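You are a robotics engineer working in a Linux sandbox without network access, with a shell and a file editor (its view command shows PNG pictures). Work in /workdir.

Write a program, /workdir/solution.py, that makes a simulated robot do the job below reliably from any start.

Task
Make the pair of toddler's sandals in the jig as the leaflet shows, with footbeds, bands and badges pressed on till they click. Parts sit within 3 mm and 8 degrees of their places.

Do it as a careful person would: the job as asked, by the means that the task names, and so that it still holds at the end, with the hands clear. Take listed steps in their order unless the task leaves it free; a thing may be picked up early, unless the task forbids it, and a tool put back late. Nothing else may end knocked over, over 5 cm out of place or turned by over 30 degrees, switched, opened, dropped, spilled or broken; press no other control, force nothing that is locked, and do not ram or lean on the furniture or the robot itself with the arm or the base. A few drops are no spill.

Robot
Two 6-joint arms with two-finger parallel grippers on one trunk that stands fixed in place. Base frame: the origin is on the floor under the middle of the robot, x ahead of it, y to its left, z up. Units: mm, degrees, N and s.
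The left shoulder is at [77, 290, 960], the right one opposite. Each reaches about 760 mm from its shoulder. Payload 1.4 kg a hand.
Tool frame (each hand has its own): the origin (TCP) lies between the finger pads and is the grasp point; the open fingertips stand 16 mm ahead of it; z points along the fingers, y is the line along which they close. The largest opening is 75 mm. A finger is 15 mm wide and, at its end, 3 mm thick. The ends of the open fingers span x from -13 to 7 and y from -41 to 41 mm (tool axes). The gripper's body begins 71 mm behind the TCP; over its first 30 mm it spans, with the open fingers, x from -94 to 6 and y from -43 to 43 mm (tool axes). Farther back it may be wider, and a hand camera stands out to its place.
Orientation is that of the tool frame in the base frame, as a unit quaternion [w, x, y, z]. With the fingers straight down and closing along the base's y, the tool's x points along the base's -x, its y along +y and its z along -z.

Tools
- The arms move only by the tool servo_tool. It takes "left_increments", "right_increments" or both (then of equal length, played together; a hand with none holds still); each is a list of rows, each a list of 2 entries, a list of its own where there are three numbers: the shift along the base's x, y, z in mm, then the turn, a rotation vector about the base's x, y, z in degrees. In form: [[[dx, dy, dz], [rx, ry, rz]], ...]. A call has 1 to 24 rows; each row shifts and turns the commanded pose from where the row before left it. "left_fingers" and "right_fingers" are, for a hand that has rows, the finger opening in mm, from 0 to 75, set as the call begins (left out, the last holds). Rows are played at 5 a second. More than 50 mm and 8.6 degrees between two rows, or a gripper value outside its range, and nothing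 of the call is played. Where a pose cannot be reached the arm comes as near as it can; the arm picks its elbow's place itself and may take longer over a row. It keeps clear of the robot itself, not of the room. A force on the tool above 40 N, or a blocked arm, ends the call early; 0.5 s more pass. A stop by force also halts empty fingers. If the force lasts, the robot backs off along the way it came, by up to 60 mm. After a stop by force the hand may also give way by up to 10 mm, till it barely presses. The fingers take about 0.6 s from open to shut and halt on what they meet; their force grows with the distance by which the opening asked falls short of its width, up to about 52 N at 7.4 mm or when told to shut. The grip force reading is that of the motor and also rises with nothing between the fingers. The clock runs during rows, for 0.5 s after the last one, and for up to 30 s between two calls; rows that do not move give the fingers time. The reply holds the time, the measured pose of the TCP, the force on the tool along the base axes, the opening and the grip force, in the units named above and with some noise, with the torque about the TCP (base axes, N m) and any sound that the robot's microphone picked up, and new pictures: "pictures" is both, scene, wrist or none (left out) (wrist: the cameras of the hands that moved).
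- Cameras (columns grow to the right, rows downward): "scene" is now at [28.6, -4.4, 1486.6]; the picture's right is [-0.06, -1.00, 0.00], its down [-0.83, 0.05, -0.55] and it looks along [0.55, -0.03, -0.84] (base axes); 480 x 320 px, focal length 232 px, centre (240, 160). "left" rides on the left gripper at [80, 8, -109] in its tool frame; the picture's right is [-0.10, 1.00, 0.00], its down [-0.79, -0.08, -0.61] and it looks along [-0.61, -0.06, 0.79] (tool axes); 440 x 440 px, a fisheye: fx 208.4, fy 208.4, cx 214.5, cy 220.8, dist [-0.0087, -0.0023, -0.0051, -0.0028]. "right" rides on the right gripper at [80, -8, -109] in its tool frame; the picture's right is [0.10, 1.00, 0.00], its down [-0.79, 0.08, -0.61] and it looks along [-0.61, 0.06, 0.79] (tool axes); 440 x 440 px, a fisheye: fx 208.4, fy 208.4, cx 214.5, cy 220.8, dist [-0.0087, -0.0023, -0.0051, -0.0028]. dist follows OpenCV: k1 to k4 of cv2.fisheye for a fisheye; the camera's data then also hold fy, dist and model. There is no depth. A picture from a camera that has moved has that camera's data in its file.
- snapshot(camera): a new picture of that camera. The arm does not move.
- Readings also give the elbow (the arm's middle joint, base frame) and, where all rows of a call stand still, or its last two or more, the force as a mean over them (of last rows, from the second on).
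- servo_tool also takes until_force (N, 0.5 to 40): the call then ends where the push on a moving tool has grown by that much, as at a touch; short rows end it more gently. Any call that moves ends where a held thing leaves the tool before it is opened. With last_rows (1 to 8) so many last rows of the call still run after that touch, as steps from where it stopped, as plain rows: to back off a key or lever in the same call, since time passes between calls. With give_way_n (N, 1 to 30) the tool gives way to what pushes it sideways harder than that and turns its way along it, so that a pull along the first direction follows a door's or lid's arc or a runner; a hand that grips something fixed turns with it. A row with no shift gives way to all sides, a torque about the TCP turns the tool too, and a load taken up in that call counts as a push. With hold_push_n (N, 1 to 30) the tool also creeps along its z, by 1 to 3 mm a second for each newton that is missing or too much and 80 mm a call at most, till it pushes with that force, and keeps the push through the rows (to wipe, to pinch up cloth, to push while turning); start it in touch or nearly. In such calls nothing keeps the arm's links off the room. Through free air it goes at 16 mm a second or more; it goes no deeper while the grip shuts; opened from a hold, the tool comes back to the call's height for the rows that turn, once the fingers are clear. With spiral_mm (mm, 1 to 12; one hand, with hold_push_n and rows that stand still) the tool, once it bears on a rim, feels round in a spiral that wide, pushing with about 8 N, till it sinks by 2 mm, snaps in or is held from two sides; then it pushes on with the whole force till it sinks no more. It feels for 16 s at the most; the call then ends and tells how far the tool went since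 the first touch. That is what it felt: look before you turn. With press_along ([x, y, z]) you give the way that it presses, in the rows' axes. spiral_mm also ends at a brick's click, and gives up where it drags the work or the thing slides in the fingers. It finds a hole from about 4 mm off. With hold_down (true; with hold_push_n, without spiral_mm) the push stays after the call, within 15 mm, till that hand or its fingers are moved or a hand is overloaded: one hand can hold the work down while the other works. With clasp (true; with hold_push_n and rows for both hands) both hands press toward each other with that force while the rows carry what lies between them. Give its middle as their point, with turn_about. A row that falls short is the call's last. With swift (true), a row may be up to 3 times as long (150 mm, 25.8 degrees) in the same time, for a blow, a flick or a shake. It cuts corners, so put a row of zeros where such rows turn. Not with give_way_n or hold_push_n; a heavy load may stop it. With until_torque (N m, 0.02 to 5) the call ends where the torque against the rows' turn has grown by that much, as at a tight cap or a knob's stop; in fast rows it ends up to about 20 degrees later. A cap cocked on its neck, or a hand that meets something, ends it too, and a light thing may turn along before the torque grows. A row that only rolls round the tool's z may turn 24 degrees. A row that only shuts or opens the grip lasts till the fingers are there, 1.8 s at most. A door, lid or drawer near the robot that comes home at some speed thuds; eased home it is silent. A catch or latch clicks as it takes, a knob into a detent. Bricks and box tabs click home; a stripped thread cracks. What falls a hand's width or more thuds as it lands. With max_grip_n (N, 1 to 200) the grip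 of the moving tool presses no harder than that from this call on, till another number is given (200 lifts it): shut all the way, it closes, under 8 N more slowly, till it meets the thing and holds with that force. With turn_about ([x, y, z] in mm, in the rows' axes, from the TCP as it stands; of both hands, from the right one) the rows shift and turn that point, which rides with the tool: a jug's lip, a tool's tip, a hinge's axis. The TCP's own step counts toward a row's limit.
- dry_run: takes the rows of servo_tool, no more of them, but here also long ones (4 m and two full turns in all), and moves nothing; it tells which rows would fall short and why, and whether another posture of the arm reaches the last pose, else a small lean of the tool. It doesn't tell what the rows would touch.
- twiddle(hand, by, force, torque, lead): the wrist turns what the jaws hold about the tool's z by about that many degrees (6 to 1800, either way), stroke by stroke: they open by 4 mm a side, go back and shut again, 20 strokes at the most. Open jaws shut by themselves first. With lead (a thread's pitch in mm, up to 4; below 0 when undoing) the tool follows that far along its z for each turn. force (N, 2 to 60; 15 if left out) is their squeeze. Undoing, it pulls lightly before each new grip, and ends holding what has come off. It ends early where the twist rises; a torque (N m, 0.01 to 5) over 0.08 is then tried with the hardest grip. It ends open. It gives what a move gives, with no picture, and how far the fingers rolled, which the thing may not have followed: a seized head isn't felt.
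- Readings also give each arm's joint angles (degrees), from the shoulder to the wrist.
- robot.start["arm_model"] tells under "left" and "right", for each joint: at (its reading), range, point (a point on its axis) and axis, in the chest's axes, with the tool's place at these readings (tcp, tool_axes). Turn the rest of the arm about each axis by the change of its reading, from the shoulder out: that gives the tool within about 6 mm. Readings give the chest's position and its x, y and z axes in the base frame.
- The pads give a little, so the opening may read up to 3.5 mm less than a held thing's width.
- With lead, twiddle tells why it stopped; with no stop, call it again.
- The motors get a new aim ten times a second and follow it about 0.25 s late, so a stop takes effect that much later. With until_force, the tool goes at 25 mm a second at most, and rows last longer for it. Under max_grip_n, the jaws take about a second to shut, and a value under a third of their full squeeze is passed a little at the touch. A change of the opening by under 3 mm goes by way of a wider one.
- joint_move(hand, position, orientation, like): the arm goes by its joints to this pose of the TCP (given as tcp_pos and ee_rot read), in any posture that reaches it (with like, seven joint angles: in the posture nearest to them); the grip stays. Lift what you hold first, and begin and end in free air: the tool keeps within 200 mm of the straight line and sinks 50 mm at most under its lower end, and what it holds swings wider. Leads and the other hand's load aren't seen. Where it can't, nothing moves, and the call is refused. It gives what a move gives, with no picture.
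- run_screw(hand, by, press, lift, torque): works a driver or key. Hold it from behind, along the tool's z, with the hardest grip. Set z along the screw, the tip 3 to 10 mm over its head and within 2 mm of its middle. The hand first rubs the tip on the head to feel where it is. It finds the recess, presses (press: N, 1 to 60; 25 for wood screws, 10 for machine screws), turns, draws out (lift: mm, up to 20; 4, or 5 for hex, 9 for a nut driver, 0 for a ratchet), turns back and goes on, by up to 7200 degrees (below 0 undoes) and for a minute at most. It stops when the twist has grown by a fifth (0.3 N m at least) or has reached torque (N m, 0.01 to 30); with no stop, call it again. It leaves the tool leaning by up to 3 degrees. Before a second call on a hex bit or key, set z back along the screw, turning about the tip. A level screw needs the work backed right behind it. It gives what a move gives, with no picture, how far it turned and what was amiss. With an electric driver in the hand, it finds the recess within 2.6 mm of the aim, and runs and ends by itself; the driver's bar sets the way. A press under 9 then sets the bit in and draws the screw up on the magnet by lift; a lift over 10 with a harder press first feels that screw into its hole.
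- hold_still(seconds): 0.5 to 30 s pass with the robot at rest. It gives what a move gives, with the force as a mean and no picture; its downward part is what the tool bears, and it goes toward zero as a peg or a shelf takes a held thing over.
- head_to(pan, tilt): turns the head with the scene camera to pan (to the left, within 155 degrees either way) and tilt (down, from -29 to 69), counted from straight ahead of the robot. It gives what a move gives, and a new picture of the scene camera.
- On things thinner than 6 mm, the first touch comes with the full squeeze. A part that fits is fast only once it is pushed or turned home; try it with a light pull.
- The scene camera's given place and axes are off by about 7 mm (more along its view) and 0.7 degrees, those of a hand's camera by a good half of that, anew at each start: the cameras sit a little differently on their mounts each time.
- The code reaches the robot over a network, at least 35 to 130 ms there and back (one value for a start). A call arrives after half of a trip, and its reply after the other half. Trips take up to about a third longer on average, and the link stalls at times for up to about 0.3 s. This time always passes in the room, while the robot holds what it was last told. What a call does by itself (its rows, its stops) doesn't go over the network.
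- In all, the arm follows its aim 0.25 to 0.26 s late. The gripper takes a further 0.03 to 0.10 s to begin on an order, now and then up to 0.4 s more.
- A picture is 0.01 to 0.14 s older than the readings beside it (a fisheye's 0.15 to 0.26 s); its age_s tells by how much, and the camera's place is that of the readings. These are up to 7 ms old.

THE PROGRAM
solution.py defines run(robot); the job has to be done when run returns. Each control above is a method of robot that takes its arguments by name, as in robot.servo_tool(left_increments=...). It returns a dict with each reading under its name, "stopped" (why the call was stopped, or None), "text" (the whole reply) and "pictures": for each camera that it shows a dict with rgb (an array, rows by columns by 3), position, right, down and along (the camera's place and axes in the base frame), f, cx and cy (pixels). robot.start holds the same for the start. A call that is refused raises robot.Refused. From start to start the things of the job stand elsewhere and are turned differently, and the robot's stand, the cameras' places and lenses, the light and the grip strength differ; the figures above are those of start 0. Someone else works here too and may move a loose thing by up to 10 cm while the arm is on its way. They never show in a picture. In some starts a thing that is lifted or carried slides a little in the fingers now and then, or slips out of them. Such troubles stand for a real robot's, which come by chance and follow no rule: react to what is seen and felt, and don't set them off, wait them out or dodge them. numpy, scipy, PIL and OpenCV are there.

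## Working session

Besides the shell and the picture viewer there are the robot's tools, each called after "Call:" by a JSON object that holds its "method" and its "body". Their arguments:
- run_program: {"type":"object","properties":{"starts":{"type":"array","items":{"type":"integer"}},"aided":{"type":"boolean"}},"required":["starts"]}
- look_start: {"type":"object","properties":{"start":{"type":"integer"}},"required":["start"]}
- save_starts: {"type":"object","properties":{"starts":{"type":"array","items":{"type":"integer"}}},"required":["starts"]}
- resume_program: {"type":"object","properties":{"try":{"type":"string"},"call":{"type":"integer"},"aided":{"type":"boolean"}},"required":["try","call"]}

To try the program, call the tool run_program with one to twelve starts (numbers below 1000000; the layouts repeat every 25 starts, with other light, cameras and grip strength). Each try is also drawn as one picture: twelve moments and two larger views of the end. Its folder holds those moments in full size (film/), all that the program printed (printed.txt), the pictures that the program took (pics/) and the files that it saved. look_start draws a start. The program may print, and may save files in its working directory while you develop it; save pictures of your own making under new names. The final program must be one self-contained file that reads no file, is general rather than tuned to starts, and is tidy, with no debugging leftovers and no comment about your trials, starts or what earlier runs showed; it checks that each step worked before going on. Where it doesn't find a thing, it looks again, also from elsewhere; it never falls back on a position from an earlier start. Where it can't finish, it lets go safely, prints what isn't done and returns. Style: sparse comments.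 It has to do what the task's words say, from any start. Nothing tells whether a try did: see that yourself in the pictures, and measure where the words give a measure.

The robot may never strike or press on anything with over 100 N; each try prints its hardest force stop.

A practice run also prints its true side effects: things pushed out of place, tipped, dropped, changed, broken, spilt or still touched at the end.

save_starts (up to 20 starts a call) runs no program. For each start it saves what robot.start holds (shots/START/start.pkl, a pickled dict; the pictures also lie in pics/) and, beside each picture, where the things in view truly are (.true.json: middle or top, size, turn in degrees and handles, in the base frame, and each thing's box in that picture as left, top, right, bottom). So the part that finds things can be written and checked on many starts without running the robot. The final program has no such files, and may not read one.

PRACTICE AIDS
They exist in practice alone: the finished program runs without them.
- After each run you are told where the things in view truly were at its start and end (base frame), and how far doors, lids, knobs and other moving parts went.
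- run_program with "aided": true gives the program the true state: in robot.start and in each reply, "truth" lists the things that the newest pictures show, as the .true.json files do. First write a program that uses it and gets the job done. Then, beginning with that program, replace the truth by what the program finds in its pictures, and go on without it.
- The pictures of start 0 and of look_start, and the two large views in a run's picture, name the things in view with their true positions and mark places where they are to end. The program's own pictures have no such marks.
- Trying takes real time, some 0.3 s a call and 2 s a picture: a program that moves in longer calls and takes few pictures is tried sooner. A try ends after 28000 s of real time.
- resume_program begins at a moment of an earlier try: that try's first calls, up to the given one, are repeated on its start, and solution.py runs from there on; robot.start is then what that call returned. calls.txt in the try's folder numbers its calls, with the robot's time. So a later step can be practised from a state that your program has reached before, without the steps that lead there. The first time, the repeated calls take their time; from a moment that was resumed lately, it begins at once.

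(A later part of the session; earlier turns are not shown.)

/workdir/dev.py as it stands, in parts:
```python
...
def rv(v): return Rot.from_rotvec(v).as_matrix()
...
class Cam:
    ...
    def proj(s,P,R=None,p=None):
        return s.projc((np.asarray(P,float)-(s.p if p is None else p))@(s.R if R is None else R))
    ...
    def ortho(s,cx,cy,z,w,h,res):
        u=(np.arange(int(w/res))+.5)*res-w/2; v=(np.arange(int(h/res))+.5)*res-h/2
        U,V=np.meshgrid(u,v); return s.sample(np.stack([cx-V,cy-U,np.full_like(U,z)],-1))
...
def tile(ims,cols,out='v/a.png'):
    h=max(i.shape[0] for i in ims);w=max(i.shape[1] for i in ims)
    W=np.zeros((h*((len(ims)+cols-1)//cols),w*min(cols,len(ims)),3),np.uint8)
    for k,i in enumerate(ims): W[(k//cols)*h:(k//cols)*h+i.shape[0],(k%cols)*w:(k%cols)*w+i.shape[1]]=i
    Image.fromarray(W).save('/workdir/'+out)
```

View /workdir/v/a.png

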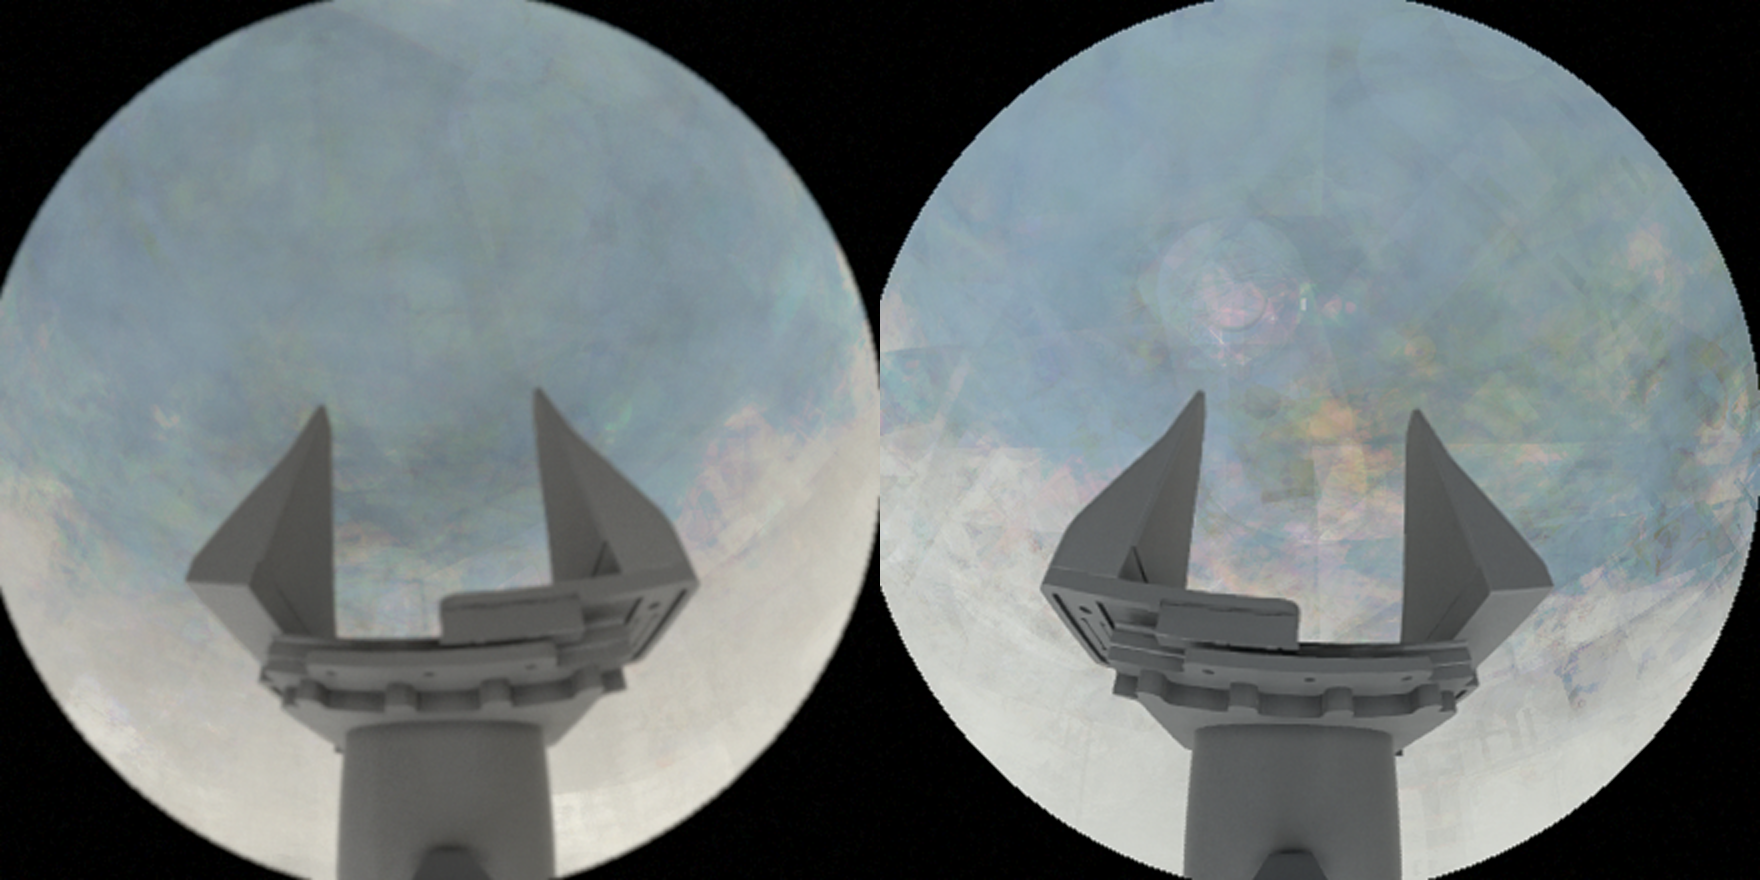

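View /workdir/v/b.png

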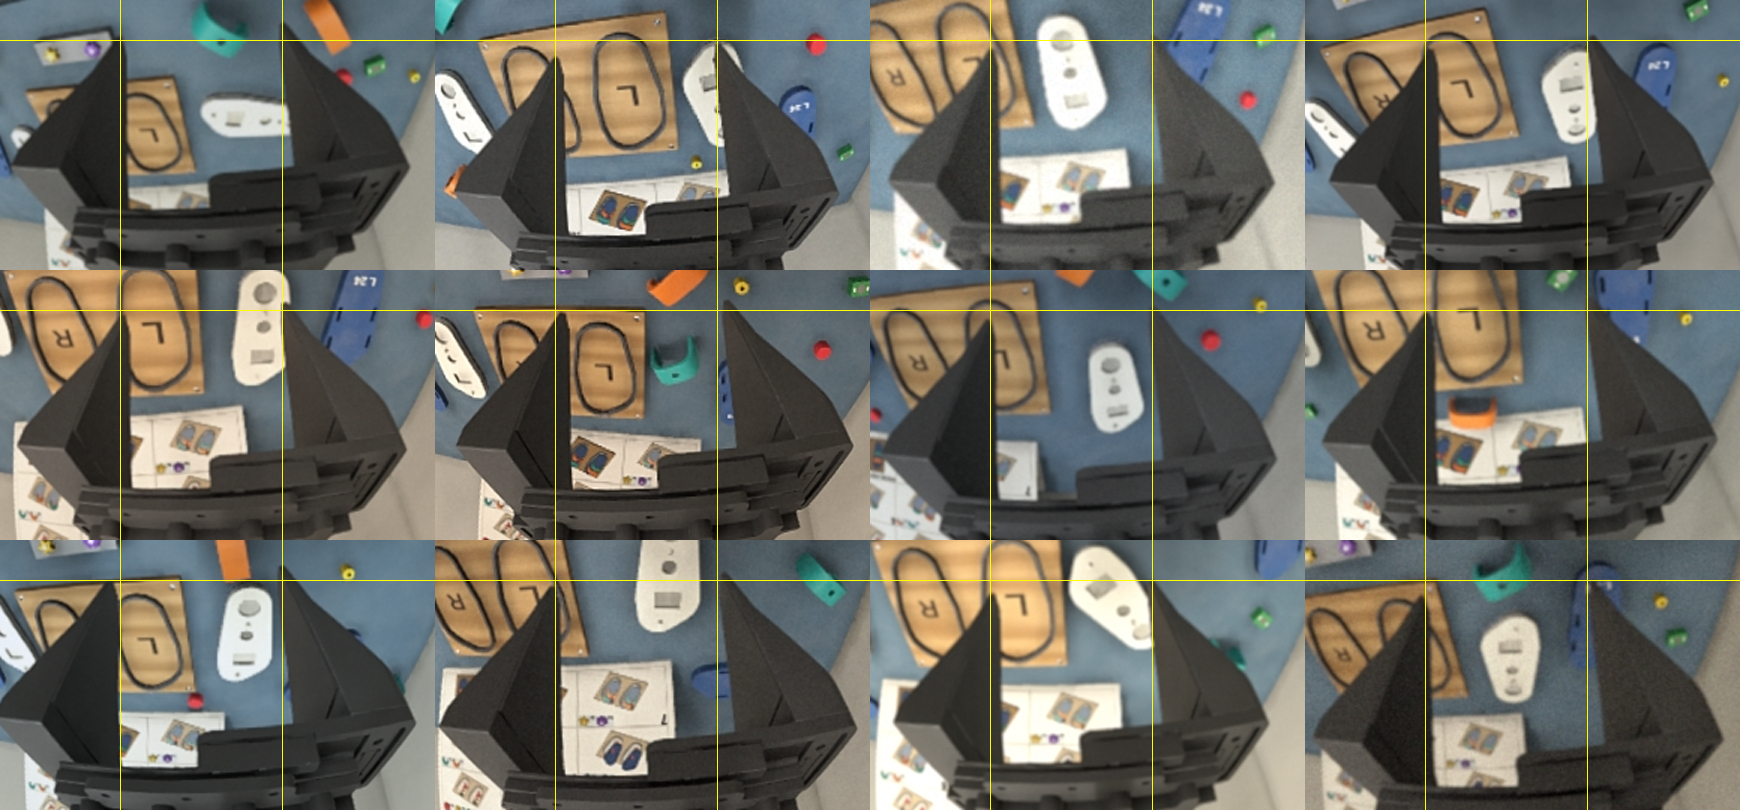

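```bash
cd /workdir; cat > vis.py <<'E'
from dev import *
from kin import *
from scipy.ndimage import gaussian_filter1d
def densify(V,step):
    V=np.asarray(V,float);out=[]
    for a,b in zip(V,np.roll(V,-1,0)):
        n=max(1,int(np.ceil(np.linalg.norm(b-a)/step)));out.append(a+(b-a)*(np.arange(n)/n)[:,None])
    return np.vstack(out)
def normals(V):
    t=np.roll(V,-1,0)-np.roll(V,1,0);t/=np.linalg.norm(t,axis=1,keepdims=True);return np.c_[t[:,1],-t[:,0]]
def rect(a,b): return np.array([[-a,-b],[a,-b],[a,b],[-a,b]])/2
def outline(V,z0,z1,eye,minside=0):
    """contour of a prism seen from above: index, z, tangent, side-visible"""
    W=np.roll(V,-1,0);t=W-V;t=t/np.linalg.norm(t,axis=1,keepdims=True);n=np.c_[t[:,1],-t[:,0]];M=(V+W)/2
    vis=np.einsum('ij,ij->i',eye[:2]-M,n)>0
    return M,t,vis
def samp(F,uv):
    sh=uv.shape[:-1];u=uv.reshape(-1,sh[-1],2).astype(np.float32)
    return cv2.remap(F,u[...,0],u[...,1],cv2.INTER_LINEAR,borderMode=cv2.BORDER_CONSTANT).reshape(sh+F.shape[2:])
def search(F,like,bad,uv,n,L):
    t=np.arange(-L-3,L+3.01,.5);g=uv[:,None]+n[:,None]*t[None,:,None];tg=np.c_[-n[:,1],n[:,0]][:,None]
    P=(samp(F,g)+samp(F,g+tg)+samp(F,g-tg))/3;K=samp(like,g);B=samp(bad,g)>0
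    d=np.linalg.norm(P[:,8:-4]-P[:,4:-8],axis=2)
    c=np.clip(K[:,1:-11]-K[:,11:-1],0,1)
    blocked=B[:,1:-11]|B[:,11:-1]|B[:,6:-6]
    pk=np.zeros(d.shape,bool);pk[:,1:-1]=(d[:,1:-1]>=d[:,:-2])&(d[:,1:-1]>d[:,2:])
    tt=t[6:-6];s=np.where(pk&~blocked&(c>.3),c*np.sqrt(d)*np.exp(-.5*(tt/L)**2),0)
    k=s.argmax(1);i=np.arange(len(k));good=(s[i,k]>0)&~B[:,len(t)//2];k=np.clip(k,1,d.shape[1]-2)
    a,b,e=d[i,k-1],d[i,k],d[i,k+1]
    return tt[k]+.25*(a-e)/np.minimum(a-2*b+e,-1e-6),good,b
def imgn(c,P,T,R,p):
    uv=c.proj(P,R,p);d=c.proj(P+T*.1,R,p)-uv;d/=np.linalg.norm(d,axis=1,keepdims=True)+1e-12
    return uv,np.c_[-d[:,1],d[:,0]]
E
cat > jig1.py <<'E'
from vis import *
import sys
L=[o for o in pickle.load(open('runs/006_start2/log.pkl','rb')) if o['tag'] in 'hr' and o['tag']]
BAD={}
for h in ('left','right'):
    m=np.load(f'med_{h}.npy');b=((m.max(2)<100)&(m[...,2]-m[...,0]<10)).astype(np.uint8)
    b=cv2.morphologyEx(b,cv2.MORPH_OPEN,np.ones((2,2)));BAD[h]=cv2.dilate(b,np.ones((7,7))).astype(np.float32)
def prep(o):
    c=Cam(o['pictures'][o['hand']]);c.F=cv2.GaussianBlur(c.img.astype(np.float32),(0,0),.6)
    r,g,b=c.F.transpose(2,0,1);w=(r-b)/(r+b+10);c.wood=np.clip((w-.08)/.12,0,1)*np.clip((.6-w)/.08,0,1);c.bad=BAD[o['hand']];c.o=o
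    return c
J0=np.array([440,50,755.])
def plate(a,b,th,eye):
    M,t,v=outline(densify(rect(a,b),4),0,0,eye)
    return np.c_[M,np.where(v,-th,0)],np.c_[t,0*v],v
if __name__=='__main__':
    C=[prep(o) for o in L]
    ims=[]
    for c in C:
        x=np.zeros(6);R0,p0=c.R,c.p-J0
        pose=lambda x:(rv(x[:3]/57.3)@R0,p0+x[3:])
        for Ls in (30,20,12,8,5,3,3):
            R,p=pose(x);P,T,v=plate(216,238,12,p);uv,n=imgn(c,P,T,R,p)
            d,g,_=search(c.F,c.wood,c.bad,uv,n,Ls);m=(uv+n*d[:,None])[g]
            f=lambda x:np.r_[np.einsum('ij,ij->i',c.proj(P[g],*pose(x))-m,n[g]),x[:3]/3,x[3:]/12]
            x=least_squares(f,x,loss='cauchy',f_scale=max(.7,Ls/4)).x
        c.R,c.p=pose(x);c.x=x
        r=f(x)[:-6];c.q=(g.sum(),np.median(abs(r)))
    pickle.dump([(c.R,c.p) for c in C],open('jig1.pkl','wb'))
    for c in C[::6]:print(c.o['hand'],c.x.round(1),c.q)
    A=np.array([c.ortho(0,0,0,260,240,.25) for c in C if c.p[2]>170]).astype(float)
    tile([np.median(A,0).astype(np.uint8)],1)
E
python3 jig1.py
```

```text
left [ -2.8  -3.7  -0.2 -13.9  22.8 -17. ] (np.int64(156), np.float64(0.3598694938496547))
left [ -2.8  -3.8  -0.3 -14.   22.3 -17.9] (np.int64(156), np.float64(0.26507186885009487))
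left [ -3.2  -3.4  -0.2 -12.2  26.2 -15.4] (np.int64(159), np.float64(0.4962149932839257))
left [ -2.6  -3.7  -0.2 -13.5  21.6 -16.9] (np.int64(154), np.float64(0.33502611673623406))
left [ 3.   1.8  0.6 -0.8  4.4  3.1] (np.int64(180), np.float64(0.08930454938189465))
left [ 1.1  2.4  0.4 -1.1 -0.   3.9] (np.int64(186), np.float64(0.09439157761323781))
left [ 1.   2.9  0.7 -0.5  0.7  2.7] (np.int64(134), np.float64(0.09891386846697431))
left [  0.7  20.2   0.4 106.1   9.2  36.4] (np.int64(177), np.float64(0.26418204252430233))
left [  0.3  -0.6  -0.4 -43.2 -14.8  63.6] (np.int64(120), np.float64(0.07447035155707907))
right [-2.4  6.7  0.5 21.2 -0.6 24.2] (np.int64(182), np.float64(0.280187559663832))
right [  1.4   0.9   0.4   3.6 -14.9   5.8] (np.int64(165), np.float64(0.18047400656443008))
right [-2.2  6.3  0.5 20.  -0.9 24.6] (np.int64(183), np.float64(0.3235221869690329))
right [-2.5  6.3  0.6 17.9 -0.4 23.1] (np.int64(179), np.float64(0.331067408522682))
right [-3.   0.1  0.8 -2.5  3.9 -1.9] (np.int64(166), np.float64(0.08377334696432587))
right [ -0.6   1.6   1.3   2.3 -12.6   4.9] (np.int64(113), np.float64(0.04774985698830467))
right [-2.5 11.9  1.  64.1  2.7 48.4] (np.int64(192), np.float64(0.32381958070114536))
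right [-1.9 -0.1  1.   0.8 -4.2  3.3] (np.int64(181), np.float64(0.08442432339298217))
right [  6.7   0.2   1.5 -13.1 -33.1  -1.6] (np.int64(92), np.float64(0.3456203992379852))
```

View /workdir/v/a.png

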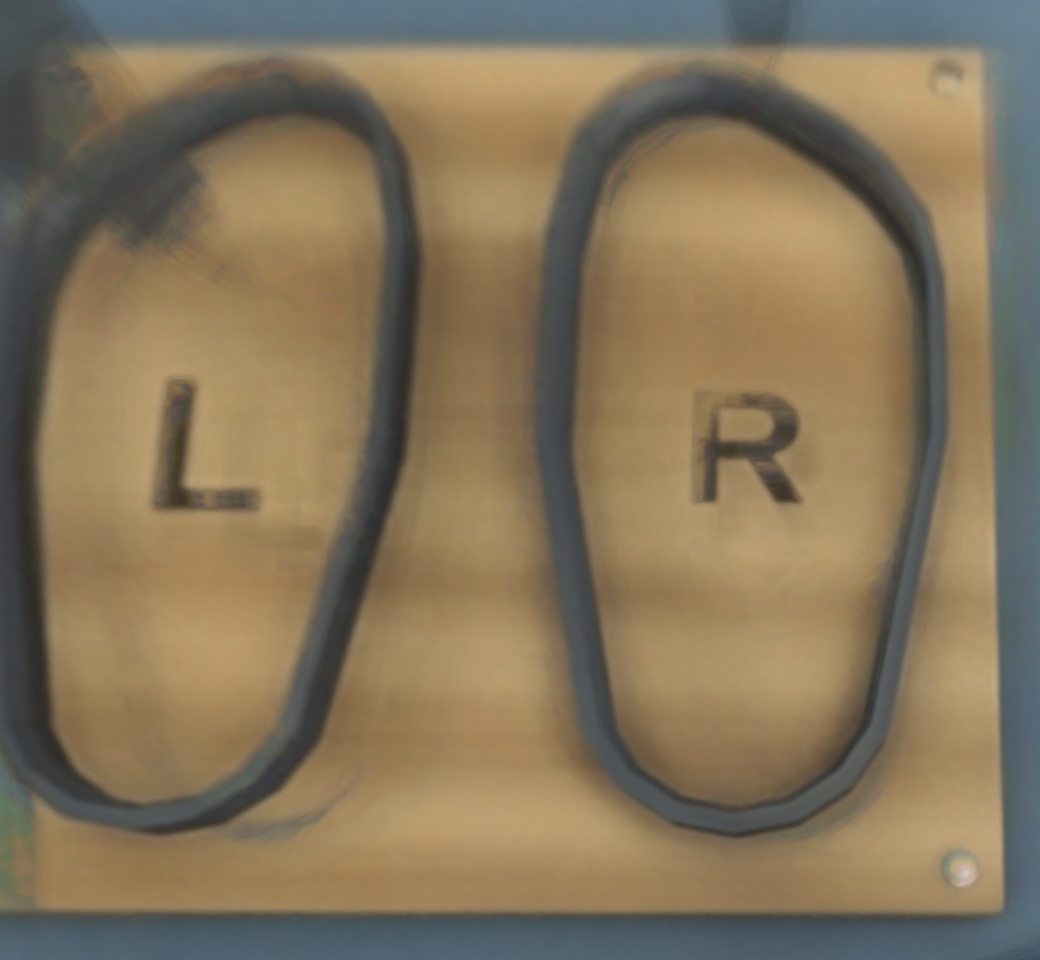

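```bash
cd /workdir; python3 - <<'E'
s=open('vis.py').read()
s=s.replace("def search(F,like,bad,uv,n,L):","def search(F,like,bad,uv,n,L,out=None):")
s=s.replace("    blocked=","    if out is not None: c=c*samp(out,g)[:,11:-1]\n    blocked=")
open('vis.py','w').write(s)
s=open('jig1.py').read()
s=s.replace("c.bad=BAD","c.tab=np.clip((-w-.0)/.08,0,1)*np.clip((g-55)/15,0,1);c.bad=BAD").replace("uv,n,Ls)","uv,n,Ls,c.tab)")
s=s.replace("if c.p[2]>170]","if c.p[2]>170 and c.q[1]<.15 and c.q[0]>150]")
open('jig1.py','w').write(s)
E
python3 jig1.py
```

```text
left [ 3.2  1.7  0.5 -0.8  3.5  3.8] (np.int64(166), np.float64(0.09682379528664792))
left [ 3.   1.6  0.4 -1.6  3.5  3.4] (np.int64(162), np.float64(0.10291336270883905))
left [ 3.1  1.6  0.6 -0.4  5.1  3.2] (np.int64(175), np.float64(0.09008917022292609))
left [ 3.2  1.8  0.4 -0.7  3.1  4.2] (np.int64(167), np.float64(0.09042415056429674))
left [ 3.   1.8  0.6 -0.8  4.3  3.1] (np.int64(159), np.float64(0.09273663214903713))
left [ 1.2  2.5  0.4 -0.8 -0.1  4.1] (np.int64(183), np.float64(0.09568394060097146))
left [ 1.   2.8  0.7 -0.6  0.5  2.9] (np.int64(135), np.float64(0.0838762860192328))
left [ 3.1  2.1  0.4  2.7 -1.5  5.3] (np.int64(180), np.float64(0.0878091210423056))
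left [ 1.6  1.1  0.2 -3.5  2.2 -2.8] (np.int64(109), np.float64(0.08159702415386327))
right [-2.7 -0.5  0.6 -0.5 -4.4 -1.2] (np.int64(172), np.float64(0.09523375397561852))
right [-2.6 -0.6  0.6 -0.5 -4.4 -1.3] (np.int64(178), np.float64(0.09490608209448548))
right [-2.6 -0.7  0.6 -0.9 -4.5 -0.7] (np.int64(173), np.float64(0.09050523437018987))
right [-2.7 -0.6  0.7 -1.7 -4.2 -1.9] (np.int64(168), np.float64(0.0976701781465886))
right [-3.   0.2  0.8 -1.9  3.9 -1.6] (np.int64(160), np.float64(0.07994589467754576))
right [ 0.   2.6  1.7 13.1 -8.7 -7.6] (np.int64(110), np.float64(0.05234699082860428))
right [-2.6 -1.2  1.1 -1.3 -1.   2.5] (np.int64(187), np.float64(0.09376668133388871))
right [-1.9 -0.1  1.   0.7 -4.1  3.3] (np.int64(181), np.float64(0.08285828683522328))
right [-1.9  0.3  1.6 -2.7 -1.6  1.3] (np.int64(106), np.float64(0.11676926873517894))
```

View /workdir/v/a.png

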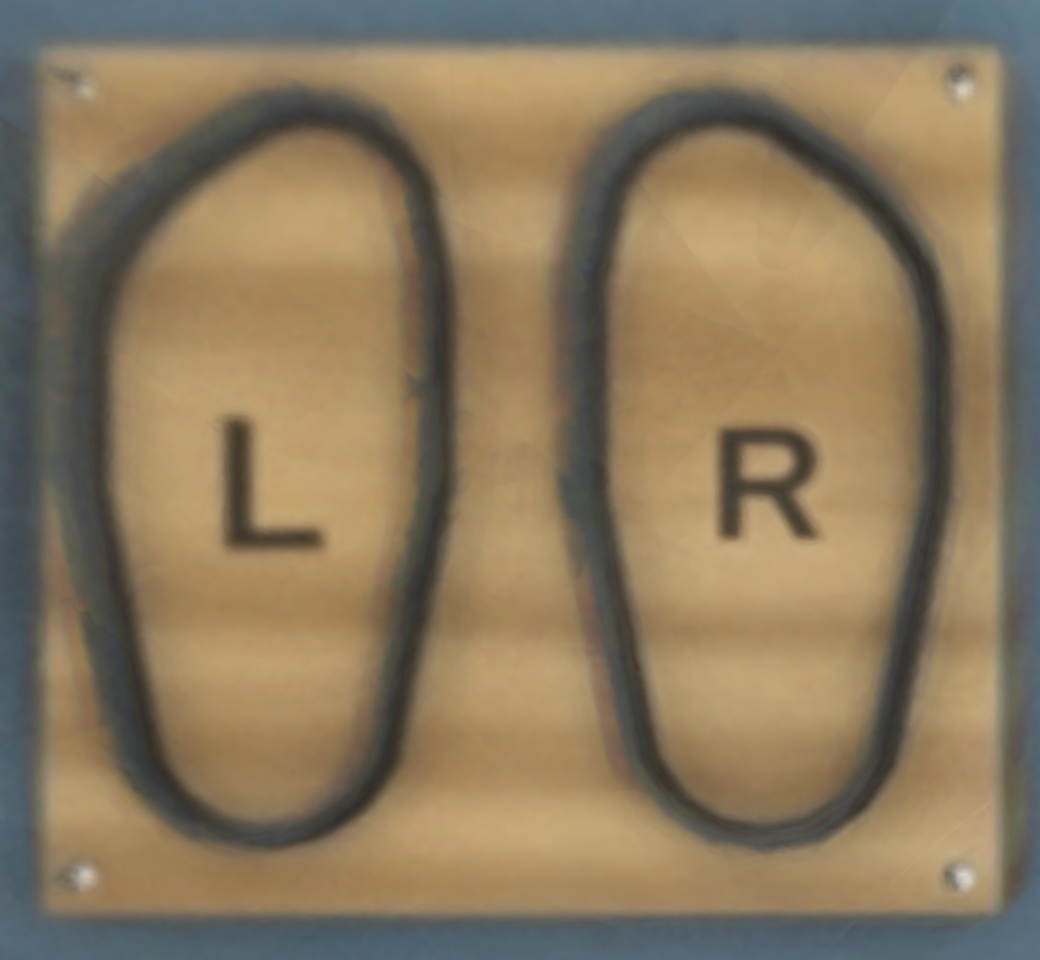

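```bash
cd /workdir; cat > t3.py <<'E'
from jig1 import *
C=[prep(o) for o in L]
for c,(R,p) in zip(C,pickle.load(open('jig1.pkl','rb'))): c.R,c.p=R,p
ims=[]
for (x,y,z) in ((28,182,4),(3,340,-1),(62,-217,4),(87,-378,-1)):
    best=[]
    for c in C:
        P=np.array([[x+a,y+b,z] for a in(-90,0,90) for b in (-40,0,40)]);uv=c.proj(P)
        if (uv>3).all() and (uv<436).all() and samp(c.bad,uv[None]).max()==0: best.append((np.linalg.norm(c.p-[x,y,z]),c))
    best.sort(key=lambda a:a[0]);print(len(best),[round(b[0]) for b in best[:3]])
    if best: ims.append(best[0][1].ortho(x,y,z,130,200,.25))
tile(ims,4)
E
python3 t3.py
```

```text
12 [219, 240, 267]
32 [263, 266, 301]
20 [190, 204, 206]
12 [314, 327, 343]
```

View /workdir/v/a.png

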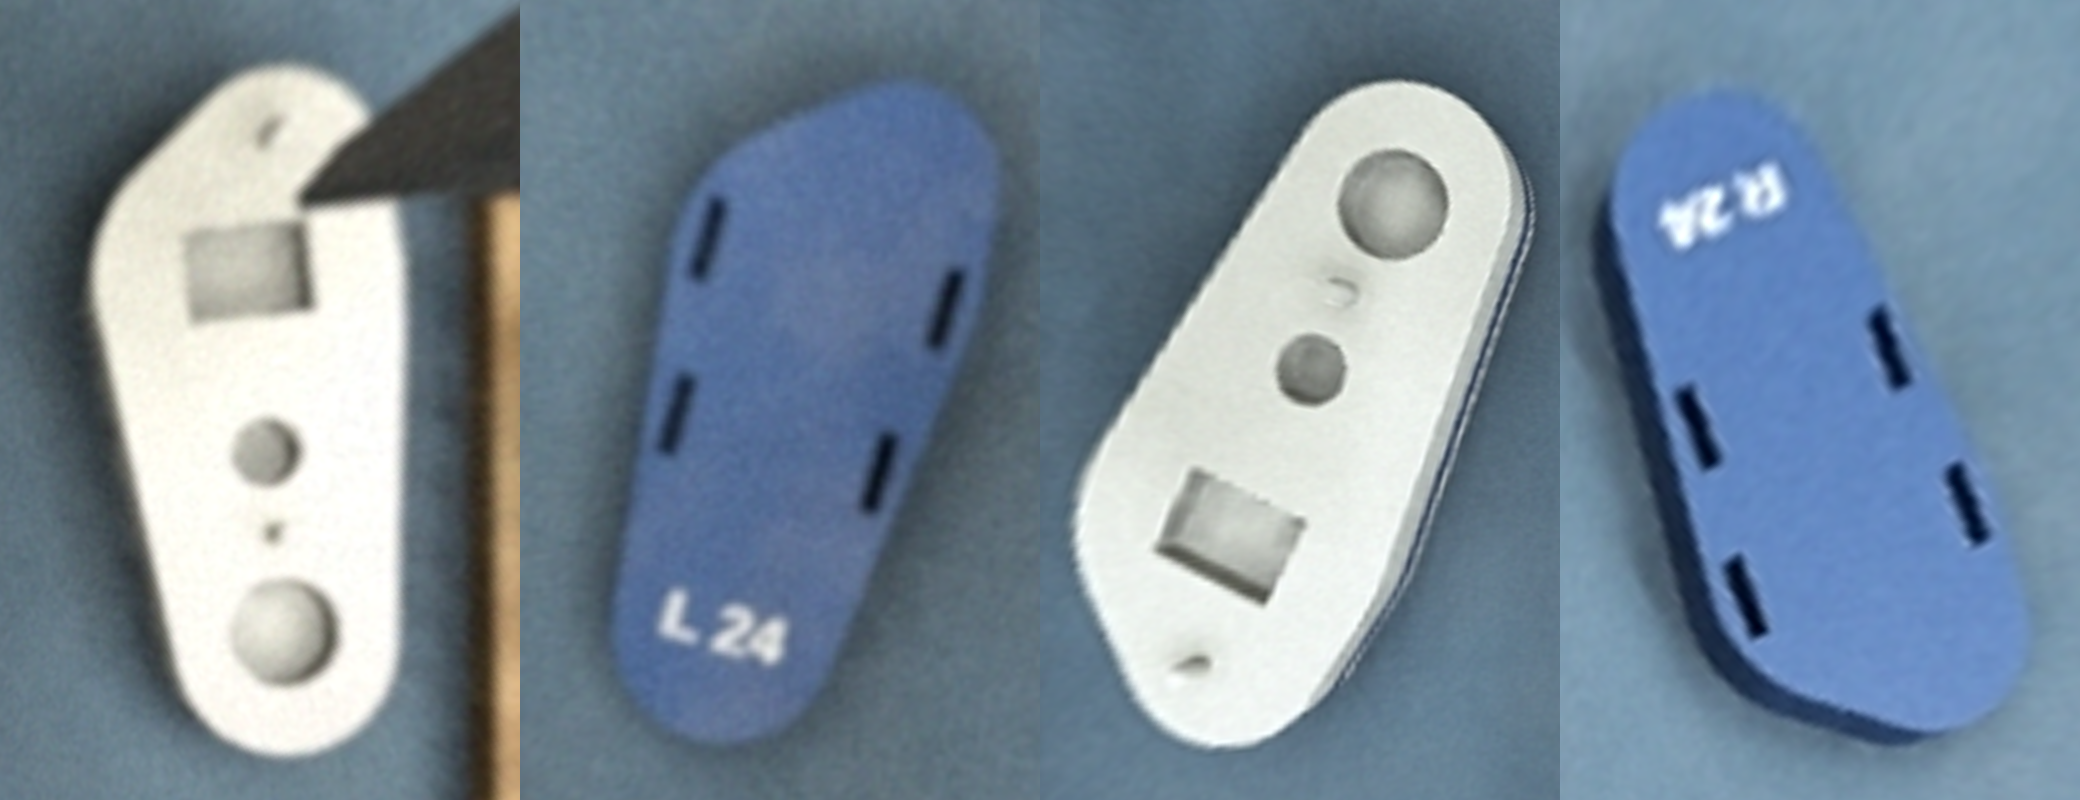

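```bash
cd /workdir; cat > ba.py <<'E'
from jig1 import *
np.set_printoptions(precision=2,suppress=True,linewidth=170)
PH=np.radians(np.arange(0,360,.5));U=np.c_[np.cos(PH),np.sin(PH)]
def polar(circ,al):
    h=(circ[:,:2]@U.T+circ[:,2:]).max(0);c=np.cos(PH[None]-al[:,None]);return np.where(c>.05,h/np.maximum(c,.05),1e9).min(1)
c0=np.array([[-59,0,27.5],[36,13,26],[36,-13,26],[64,-12,22.5]])
a=np.radians(np.arange(-180,180,.25));V=polar(c0,a)[:,None]*np.c_[np.cos(a),np.sin(a)];s=np.r_[0,np.cumsum(np.linalg.norm(np.diff(V,axis=0),axis=1))]
AL=np.interp(np.linspace(0,s[-1],140,endpoint=False),s,a);DIR=np.c_[np.cos(AL),np.sin(AL)]
def circle(x,y,r,n=24): a=np.arange(n)*2*np.pi/n;return np.c_[x+r*np.cos(a),y+r*np.sin(a)]
def drect(x,y,a,b,na,nb):
    u=np.arange(na)/na-.5;v=np.arange(nb)/nb-.5
    return np.r_[np.c_[u,-.5+0*u],np.c_[.5+0*v,v],np.c_[-u,.5+0*u],np.c_[-.5+0*v,-v]]*[a,b]+[x,y]
rimpx=np.array([(760,835),(715,825),(675,795),(650,760),(597,490),(595,300),(610,200),(635,155),(675,120),(720,108),(765,118),(870,190),(915,245),(935,310),(937,480),(885,760),(855,800),(810,827)])
rp=densify(np.c_[(480-rimpx[:,1])/4,-(520-rimpx[:,0])/4-61],1);ra=np.arctan2(rp[:,1],rp[:,0]);o=np.argsort(ra)
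G=dict(plate=[216,238,12],rimc=[0,61.],rimwh=[5,5.],rim=np.interp(AL[::2],ra[o],np.hypot(*rp.T)[o],period=2*np.pi)-2.5,
 sole=c0.ravel(),solef=np.zeros(70),bedf=np.zeros(70),h=[18,14.],
 pock=[33,0,24,32, -13,0,9, -57,0,14],slots=[37,0,30.5,21,5, -9,0,26,21,5],
 LS=[28,182,5.],RS=[62,-217,154.],LF=[3,340,-16.],RF=[87,-378,203.],intr=[0,0,0,0])
K=list(G);SZ=np.cumsum([0]+[len(G[k]) for k in K]);g=np.concatenate([np.array(G[k],float) for k in K])
un=lambda g:{k:g[SZ[i]:SZ[i+1]] for i,k in enumerate(K)}
up=lambda f:np.interp(np.arange(140),np.arange(0,141,2),np.r_[f,f[0]])
def place(V,pose,mir):
    if mir:V=(V*[1,-1])[::-1]
    return V@Rz(np.radians(pose[2]))[:2,:2].T+pose[:2]
def prisms(g):
    G=un(g);th=G['plate'][2];out=[('plate',drect(0,0,*G['plate'][:2],54,60),-th,0)]
    I=up(G['rim'])[:,None]*DIR;O=I+normals(I)*G['rimwh'][0]
    for m in (0,1):
        p=np.array([0,G['rimc'][1]*(1-2*m),0]);out+=[('rim',place(O,p,m),0,G['rimwh'][1]),('rim',place(I,p,m)[::-1],0,G['rimwh'][1])]
    r=polar(G['sole'].reshape(-1,3),AL);k=G['pock'];s=G['slots']
    for m,n in ((0,'L'),(1,'R')):
        z=-th+G['h'][0];out.append(('sole',place((r+up(G['solef']))[:,None]*DIR,G[n+'S'],m),-th,z))
        for V in (drect(*k[:4],8,10),circle(*k[4:7]),circle(*k[7:])):out.append(('pock',place(V,G[n+'S'],m)[::-1],z,z))
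        z=-th+G['h'][1];out.append(('bed',place((r+up(G['bedf']))[:,None]*DIR,G[n+'F'],m),-th,z))
        for q in (s[:5],s[5:]):
            for e in (1,-1):out.append(('slot',place(drect(q[0],q[1]+e*q[2],q[3],q[4],7,1),G[n+'F'],m)[::-1],z,z))
    return out
def pts(g):
    o=[]
    for n,V,z0,z1 in prisms(g):
        M=(V+np.roll(V,-1,0))/2;o+=[np.c_[M,np.full(len(M),z0)],np.c_[M,np.full(len(M),z1)]]
    return np.vstack(o)
def measure(c,g,Ls):
    o=0;I=[];M=[];N=[];T=[];bad=c.bad.copy();PR=prisms(g)
    for n,V,z0,z1 in PR:
        if n=='sole':
            cv2.fillPoly(bad,[cv2.convexHull(np.int32(c.proj(np.r_[np.c_[V,0*V[:,0]+z0],np.c_[V,0*V[:,0]+z1]])))],1)
    bad=np.maximum(c.bad,cv2.dilate(bad-c.bad,np.ones((5,5))))
    for n,V,z0,z1 in PR:
        m,t,v=outline(V,z0,z1,c.p);k=len(V);top=np.ones(k,bool) if n in('sole','pock','slot','bed') else ~v
        P=np.c_[m,np.where(top,z1,z0)];uv,nn=imgn(c,P,np.c_[t,0*v],c.R,c.p)
        sep=np.einsum('ij,ij->i',c.proj(np.c_[m,0*v+z0])-uv,nn)
        like,out=dict(plate=(c.wood,c.tab),rim=(1-c.wood,None),sole=(c.white,None),pock=(c.lum,None),bed=(c.blue,None),slot=(c.lum,None))[n]
        d,ok_,st=search(c.F,like,bad if n in('plate','rim') else c.bad,uv,-nn if False else nn,Ls,out,n in('pock','slot'))
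        dist=np.linalg.norm(P-c.p,axis=1);ok_&=(dist<(420 if n not in('pock','slot') else 230))&((c.p[2]-P[:,2])/dist>.3)&(np.hypot(*(uv-c.c).T)<212)
        if n in('sole','bed'):ok_&=~v|(sep<.2)
        idx=o+np.arange(k)+k*top;o+=2*k
        I.append(idx[ok_]);M.append((uv+nn*d[:,None])[ok_]);N.append(nn[ok_]);T+= [n]*ok_.sum()
    return np.concatenate(I),np.vstack(M),np.vstack(N),np.array(T)
def feats(c):
    r,g,b=c.F.transpose(2,0,1);c.white=np.clip((r-125)/30,0,1)*np.clip((b-r*.8)/10,0,1);c.lum=g
    c.blue=np.clip(((b-g)/(b+g+5)-.11)/.08,0,1);c.f0=c.f.copy();c.c0=c.c.copy();c.k0=np.array(c.k)
if __name__=='__main__':
    C=[prep(o) for o in L]
    for c,(R,p) in zip(C,pickle.load(open('jig1.pkl','rb'))): c.R,c.p=R,p;feats(c)
    ng=len(g);g0=g.copy();sg=un(np.ones(ng)*10.);sg['plate'][:]=[10,1e-3,10];sg['solef'][:]=.15;sg['bedf'][:]=.15;sg['intr'][:]=[1,1,1,.01];sg['rimc'][0]=1e-3
    sg=np.concatenate([sg[k] for k in K])
    for it,Ls in enumerate((6,5,4,3,3,2,2,2)):
        X=pts(g);dX=np.stack([(pts(g+np.eye(ng)[i]*.02)-X)/.02 for i in range(ng)],-1)
        H=np.diag(1/sg**2);b=(g0-g)/sg**2;back=[];res={}
        for c in C:
            I,M,N,T=measure(c,g,Ls);P=X[I];f=lambda P,R,p:np.einsum('ij,ij->i',c.proj(P,R,p)-M,N);r=f(P,c.R,c.p)
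            JX=np.stack([(f(P+e*.01,c.R,c.p)-r)/.01 for e in np.eye(3)],1)
            Jc=np.c_[np.stack([(f(P,rv(e*1e-4)@c.R,c.p)-r)/1e-4 for e in np.eye(3)],1),-JX];Jg=np.einsum('ij,ijk->ik',JX,dX[I])
            m=(M-c.c);Jg[:,-4]=(m*N).sum(1)/208;Jg[:,-3:-1]=N;Jg[:,-1]=(m*N).sum(1)*(m*m).sum(1)/208**2
            w=1/(1+(r/(Ls/6))**2)/.5**2
            A=Jc.T@(w[:,None]*Jc)+np.diag([10,10,10,.003,.003,.003]);B=Jc.T@(w[:,None]*Jg);a=-Jc.T@(w*r);Ai=np.linalg.inv(A)
            H+=Jg.T@(w[:,None]*Jg)-B.T@Ai@B;b+=-Jg.T@(w*r)-B.T@Ai@a;back.append((Ai,B,a));c.cov=Ai
            for n in set(T):res.setdefault(n,[]).append(r[T==n])
        dg=np.linalg.solve(H,b);g=g+dg;it_=un(g)['intr']
        for c,(Ai,B,a) in zip(C,back):
            x=Ai@(a-B@dg);c.R=rv(x[:3])@c.R;c.p=c.p+x[3:];c.f=c.f0+it_[0];c.c=c.c0+it_[1:3];c.k=c.k0+[it_[3],0,0,0]
        print(it,{str(n):(len(np.concatenate(v)),round(float(np.median(abs(np.concatenate(v)))),2)) for n,v in res.items()})
    for k,v in un(g).items():print(k,v)
    print(it_[3]*100)
    pickle.dump((g,[(c.R,c.p,c.cov) for c in C]),open('ba.pkl','wb'))
E
python3 - <<'E'
s=open('/workdir/vis.py').read()
s=s.replace("L,out=None):","L,out=None,shade=False):").replace("    if out is not None","    if shade: c=np.clip((K[:,2:-10]-K[:,10:-2])/(K[:,2:-10]+5)*6,0,1)\n    if out is not None")
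open('/workdir/vis.py','w').write(s)
E
time python3 ba.py
```

```text
0 {'rim': (41398, 0.79), 'sole': (10650, 0.3), 'plate': (14530, 0.1), 'bed': (1607, 1.31), 'pock': (2263, 0.91), 'slot': (169, 3.2)}
1 {'rim': (41363, 0.27), 'sole': (10902, 0.11), 'plate': (14551, 0.14), 'bed': (1884, 0.36), 'pock': (2401, 0.15), 'slot': (219, 0.85)}
2 {'rim': (41275, 0.24), 'sole': (10805, 0.07), 'plate': (14526, 0.15), 'bed': (1898, 0.21), 'pock': (2394, 0.11), 'slot': (227, 0.18)}
3 {'rim': (41261, 0.23), 'sole': (10794, 0.07), 'plate': (14491, 0.15), 'bed': (1888, 0.19), 'pock': (2391, 0.1), 'slot': (227, 0.13)}
4 {'rim': (41277, 0.22), 'sole': (10795, 0.07), 'plate': (14495, 0.15), 'bed': (1889, 0.18), 'pock': (2394, 0.1), 'slot': (227, 0.13)}
5 {'rim': (41138, 0.22), 'sole': (10795, 0.06), 'plate': (14450, 0.15), 'bed': (1837, 0.16), 'pock': (2396, 0.1), 'slot': (227, 0.13)}
6 {'rim': (41138, 0.21), 'sole': (10801, 0.06), 'plate': (14457, 0.14), 'bed': (1826, 0.15), 'pock': (2400, 0.1), 'slot': (227, 0.13)}
7 {'rim': (41146, 0.21), 'sole': (10806, 0.06), 'plate': (14448, 0.14), 'bed': (1829, 0.15), 'pock': (2404, 0.1), 'slot': (227, 0.12)}
plate [215.22 238.    11.47]
rimc [ 0.   61.64]
rimwh [6.35 5.73]
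rim [85.88 84.93 84.19 81.61 79.4  75.41 72.28 67.17 62.98 58.66 54.59 50.64 47.06 43.99 41.5  39.81 39.18 39.52 39.83 41.11 43.18 45.9  49.01 52.43 56.73 61.98 66.01 70.18
 74.68 79.   81.99 85.26 87.23 88.12 88.2  87.13 85.41 82.6  79.9  77.41 75.17 72.28 69.62 66.31 63.69 60.07 56.08 53.02 49.61 46.41 43.7  41.56 40.2  39.78 39.32 39.92
 41.53 43.98 47.02 50.64 54.64 58.73 63.02 67.21 72.21 75.65 79.6  81.83 84.25 84.95]
sole [-67.93   0.    28.01  24.49  -0.32  38.89  33.99 -13.    25.31  51.01 -11.21  25.17]
solef [ 0.1   0.08  0.06  0.03  0.01 -0.03 -0.01  0.    0.   -0.   -0.01  0.    0.02  0.01 -0.01 -0.   -0.   -0.   -0.01 -0.02 -0.01 -0.03 -0.02 -0.   -0.03 -0.02 -0.01  0.04
  0.04 -0.02  0.03  0.07  0.08  0.06  0.02  0.02 -0.01 -0.05 -0.    0.02  0.01  0.02  0.03 -0.02  0.   -0.01 -0.04 -0.04 -0.04 -0.02  0.06  0.06  0.04  0.05  0.03  0.02
  0.02  0.02  0.   -0.   -0.02 -0.03 -0.02  0.01  0.01 -0.02  0.01 -0.01 -0.07  0.02]
bedf [-0.09 -0.02 -0.01  0.02 -0.   -0.02 -0.01  0.02 -0.    0.01  0.01 -0.   -0.01 -0.01  0.    0.01 -0.01  0.   -0.01 -0.01  0.02  0.01  0.04  0.02 -0.   -0.01  0.   -0.01
  0.02  0.01 -0.04 -0.04 -0.1  -0.11 -0.03  0.05 -0.02 -0.02 -0.    0.    0.01  0.04  0.02 -0.01 -0.01  0.01  0.03  0.04  0.    0.01  0.03 -0.03 -0.03 -0.04  0.01 -0.03
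 -0.01  0.02  0.   -0.01 -0.03  0.   -0.01 -0.   -0.   -0.    0.    0.05 -0.02 -0.11]
h [17.28 13.67]
pock [ 26.38  -0.35  23.7   31.47 -19.51  -0.33   8.54 -65.19  -0.2   13.68]
slots [ 24.55  -0.44  30.9   20.92   4.83 -19.31  -0.26  26.42  20.82   4.78]
LS [ 36.55 182.74   5.56]
RS [  52.53 -211.53  153.58]
LF [ 10.94 335.82 -15.97]
RF [  77.56 -380.39  203.34]
intr [ 0.8   1.5  -0.56 -0.  ]
-0.3375585716503795
real	0m18.572s
user	0m31.085s
sys	0m0.655s
```

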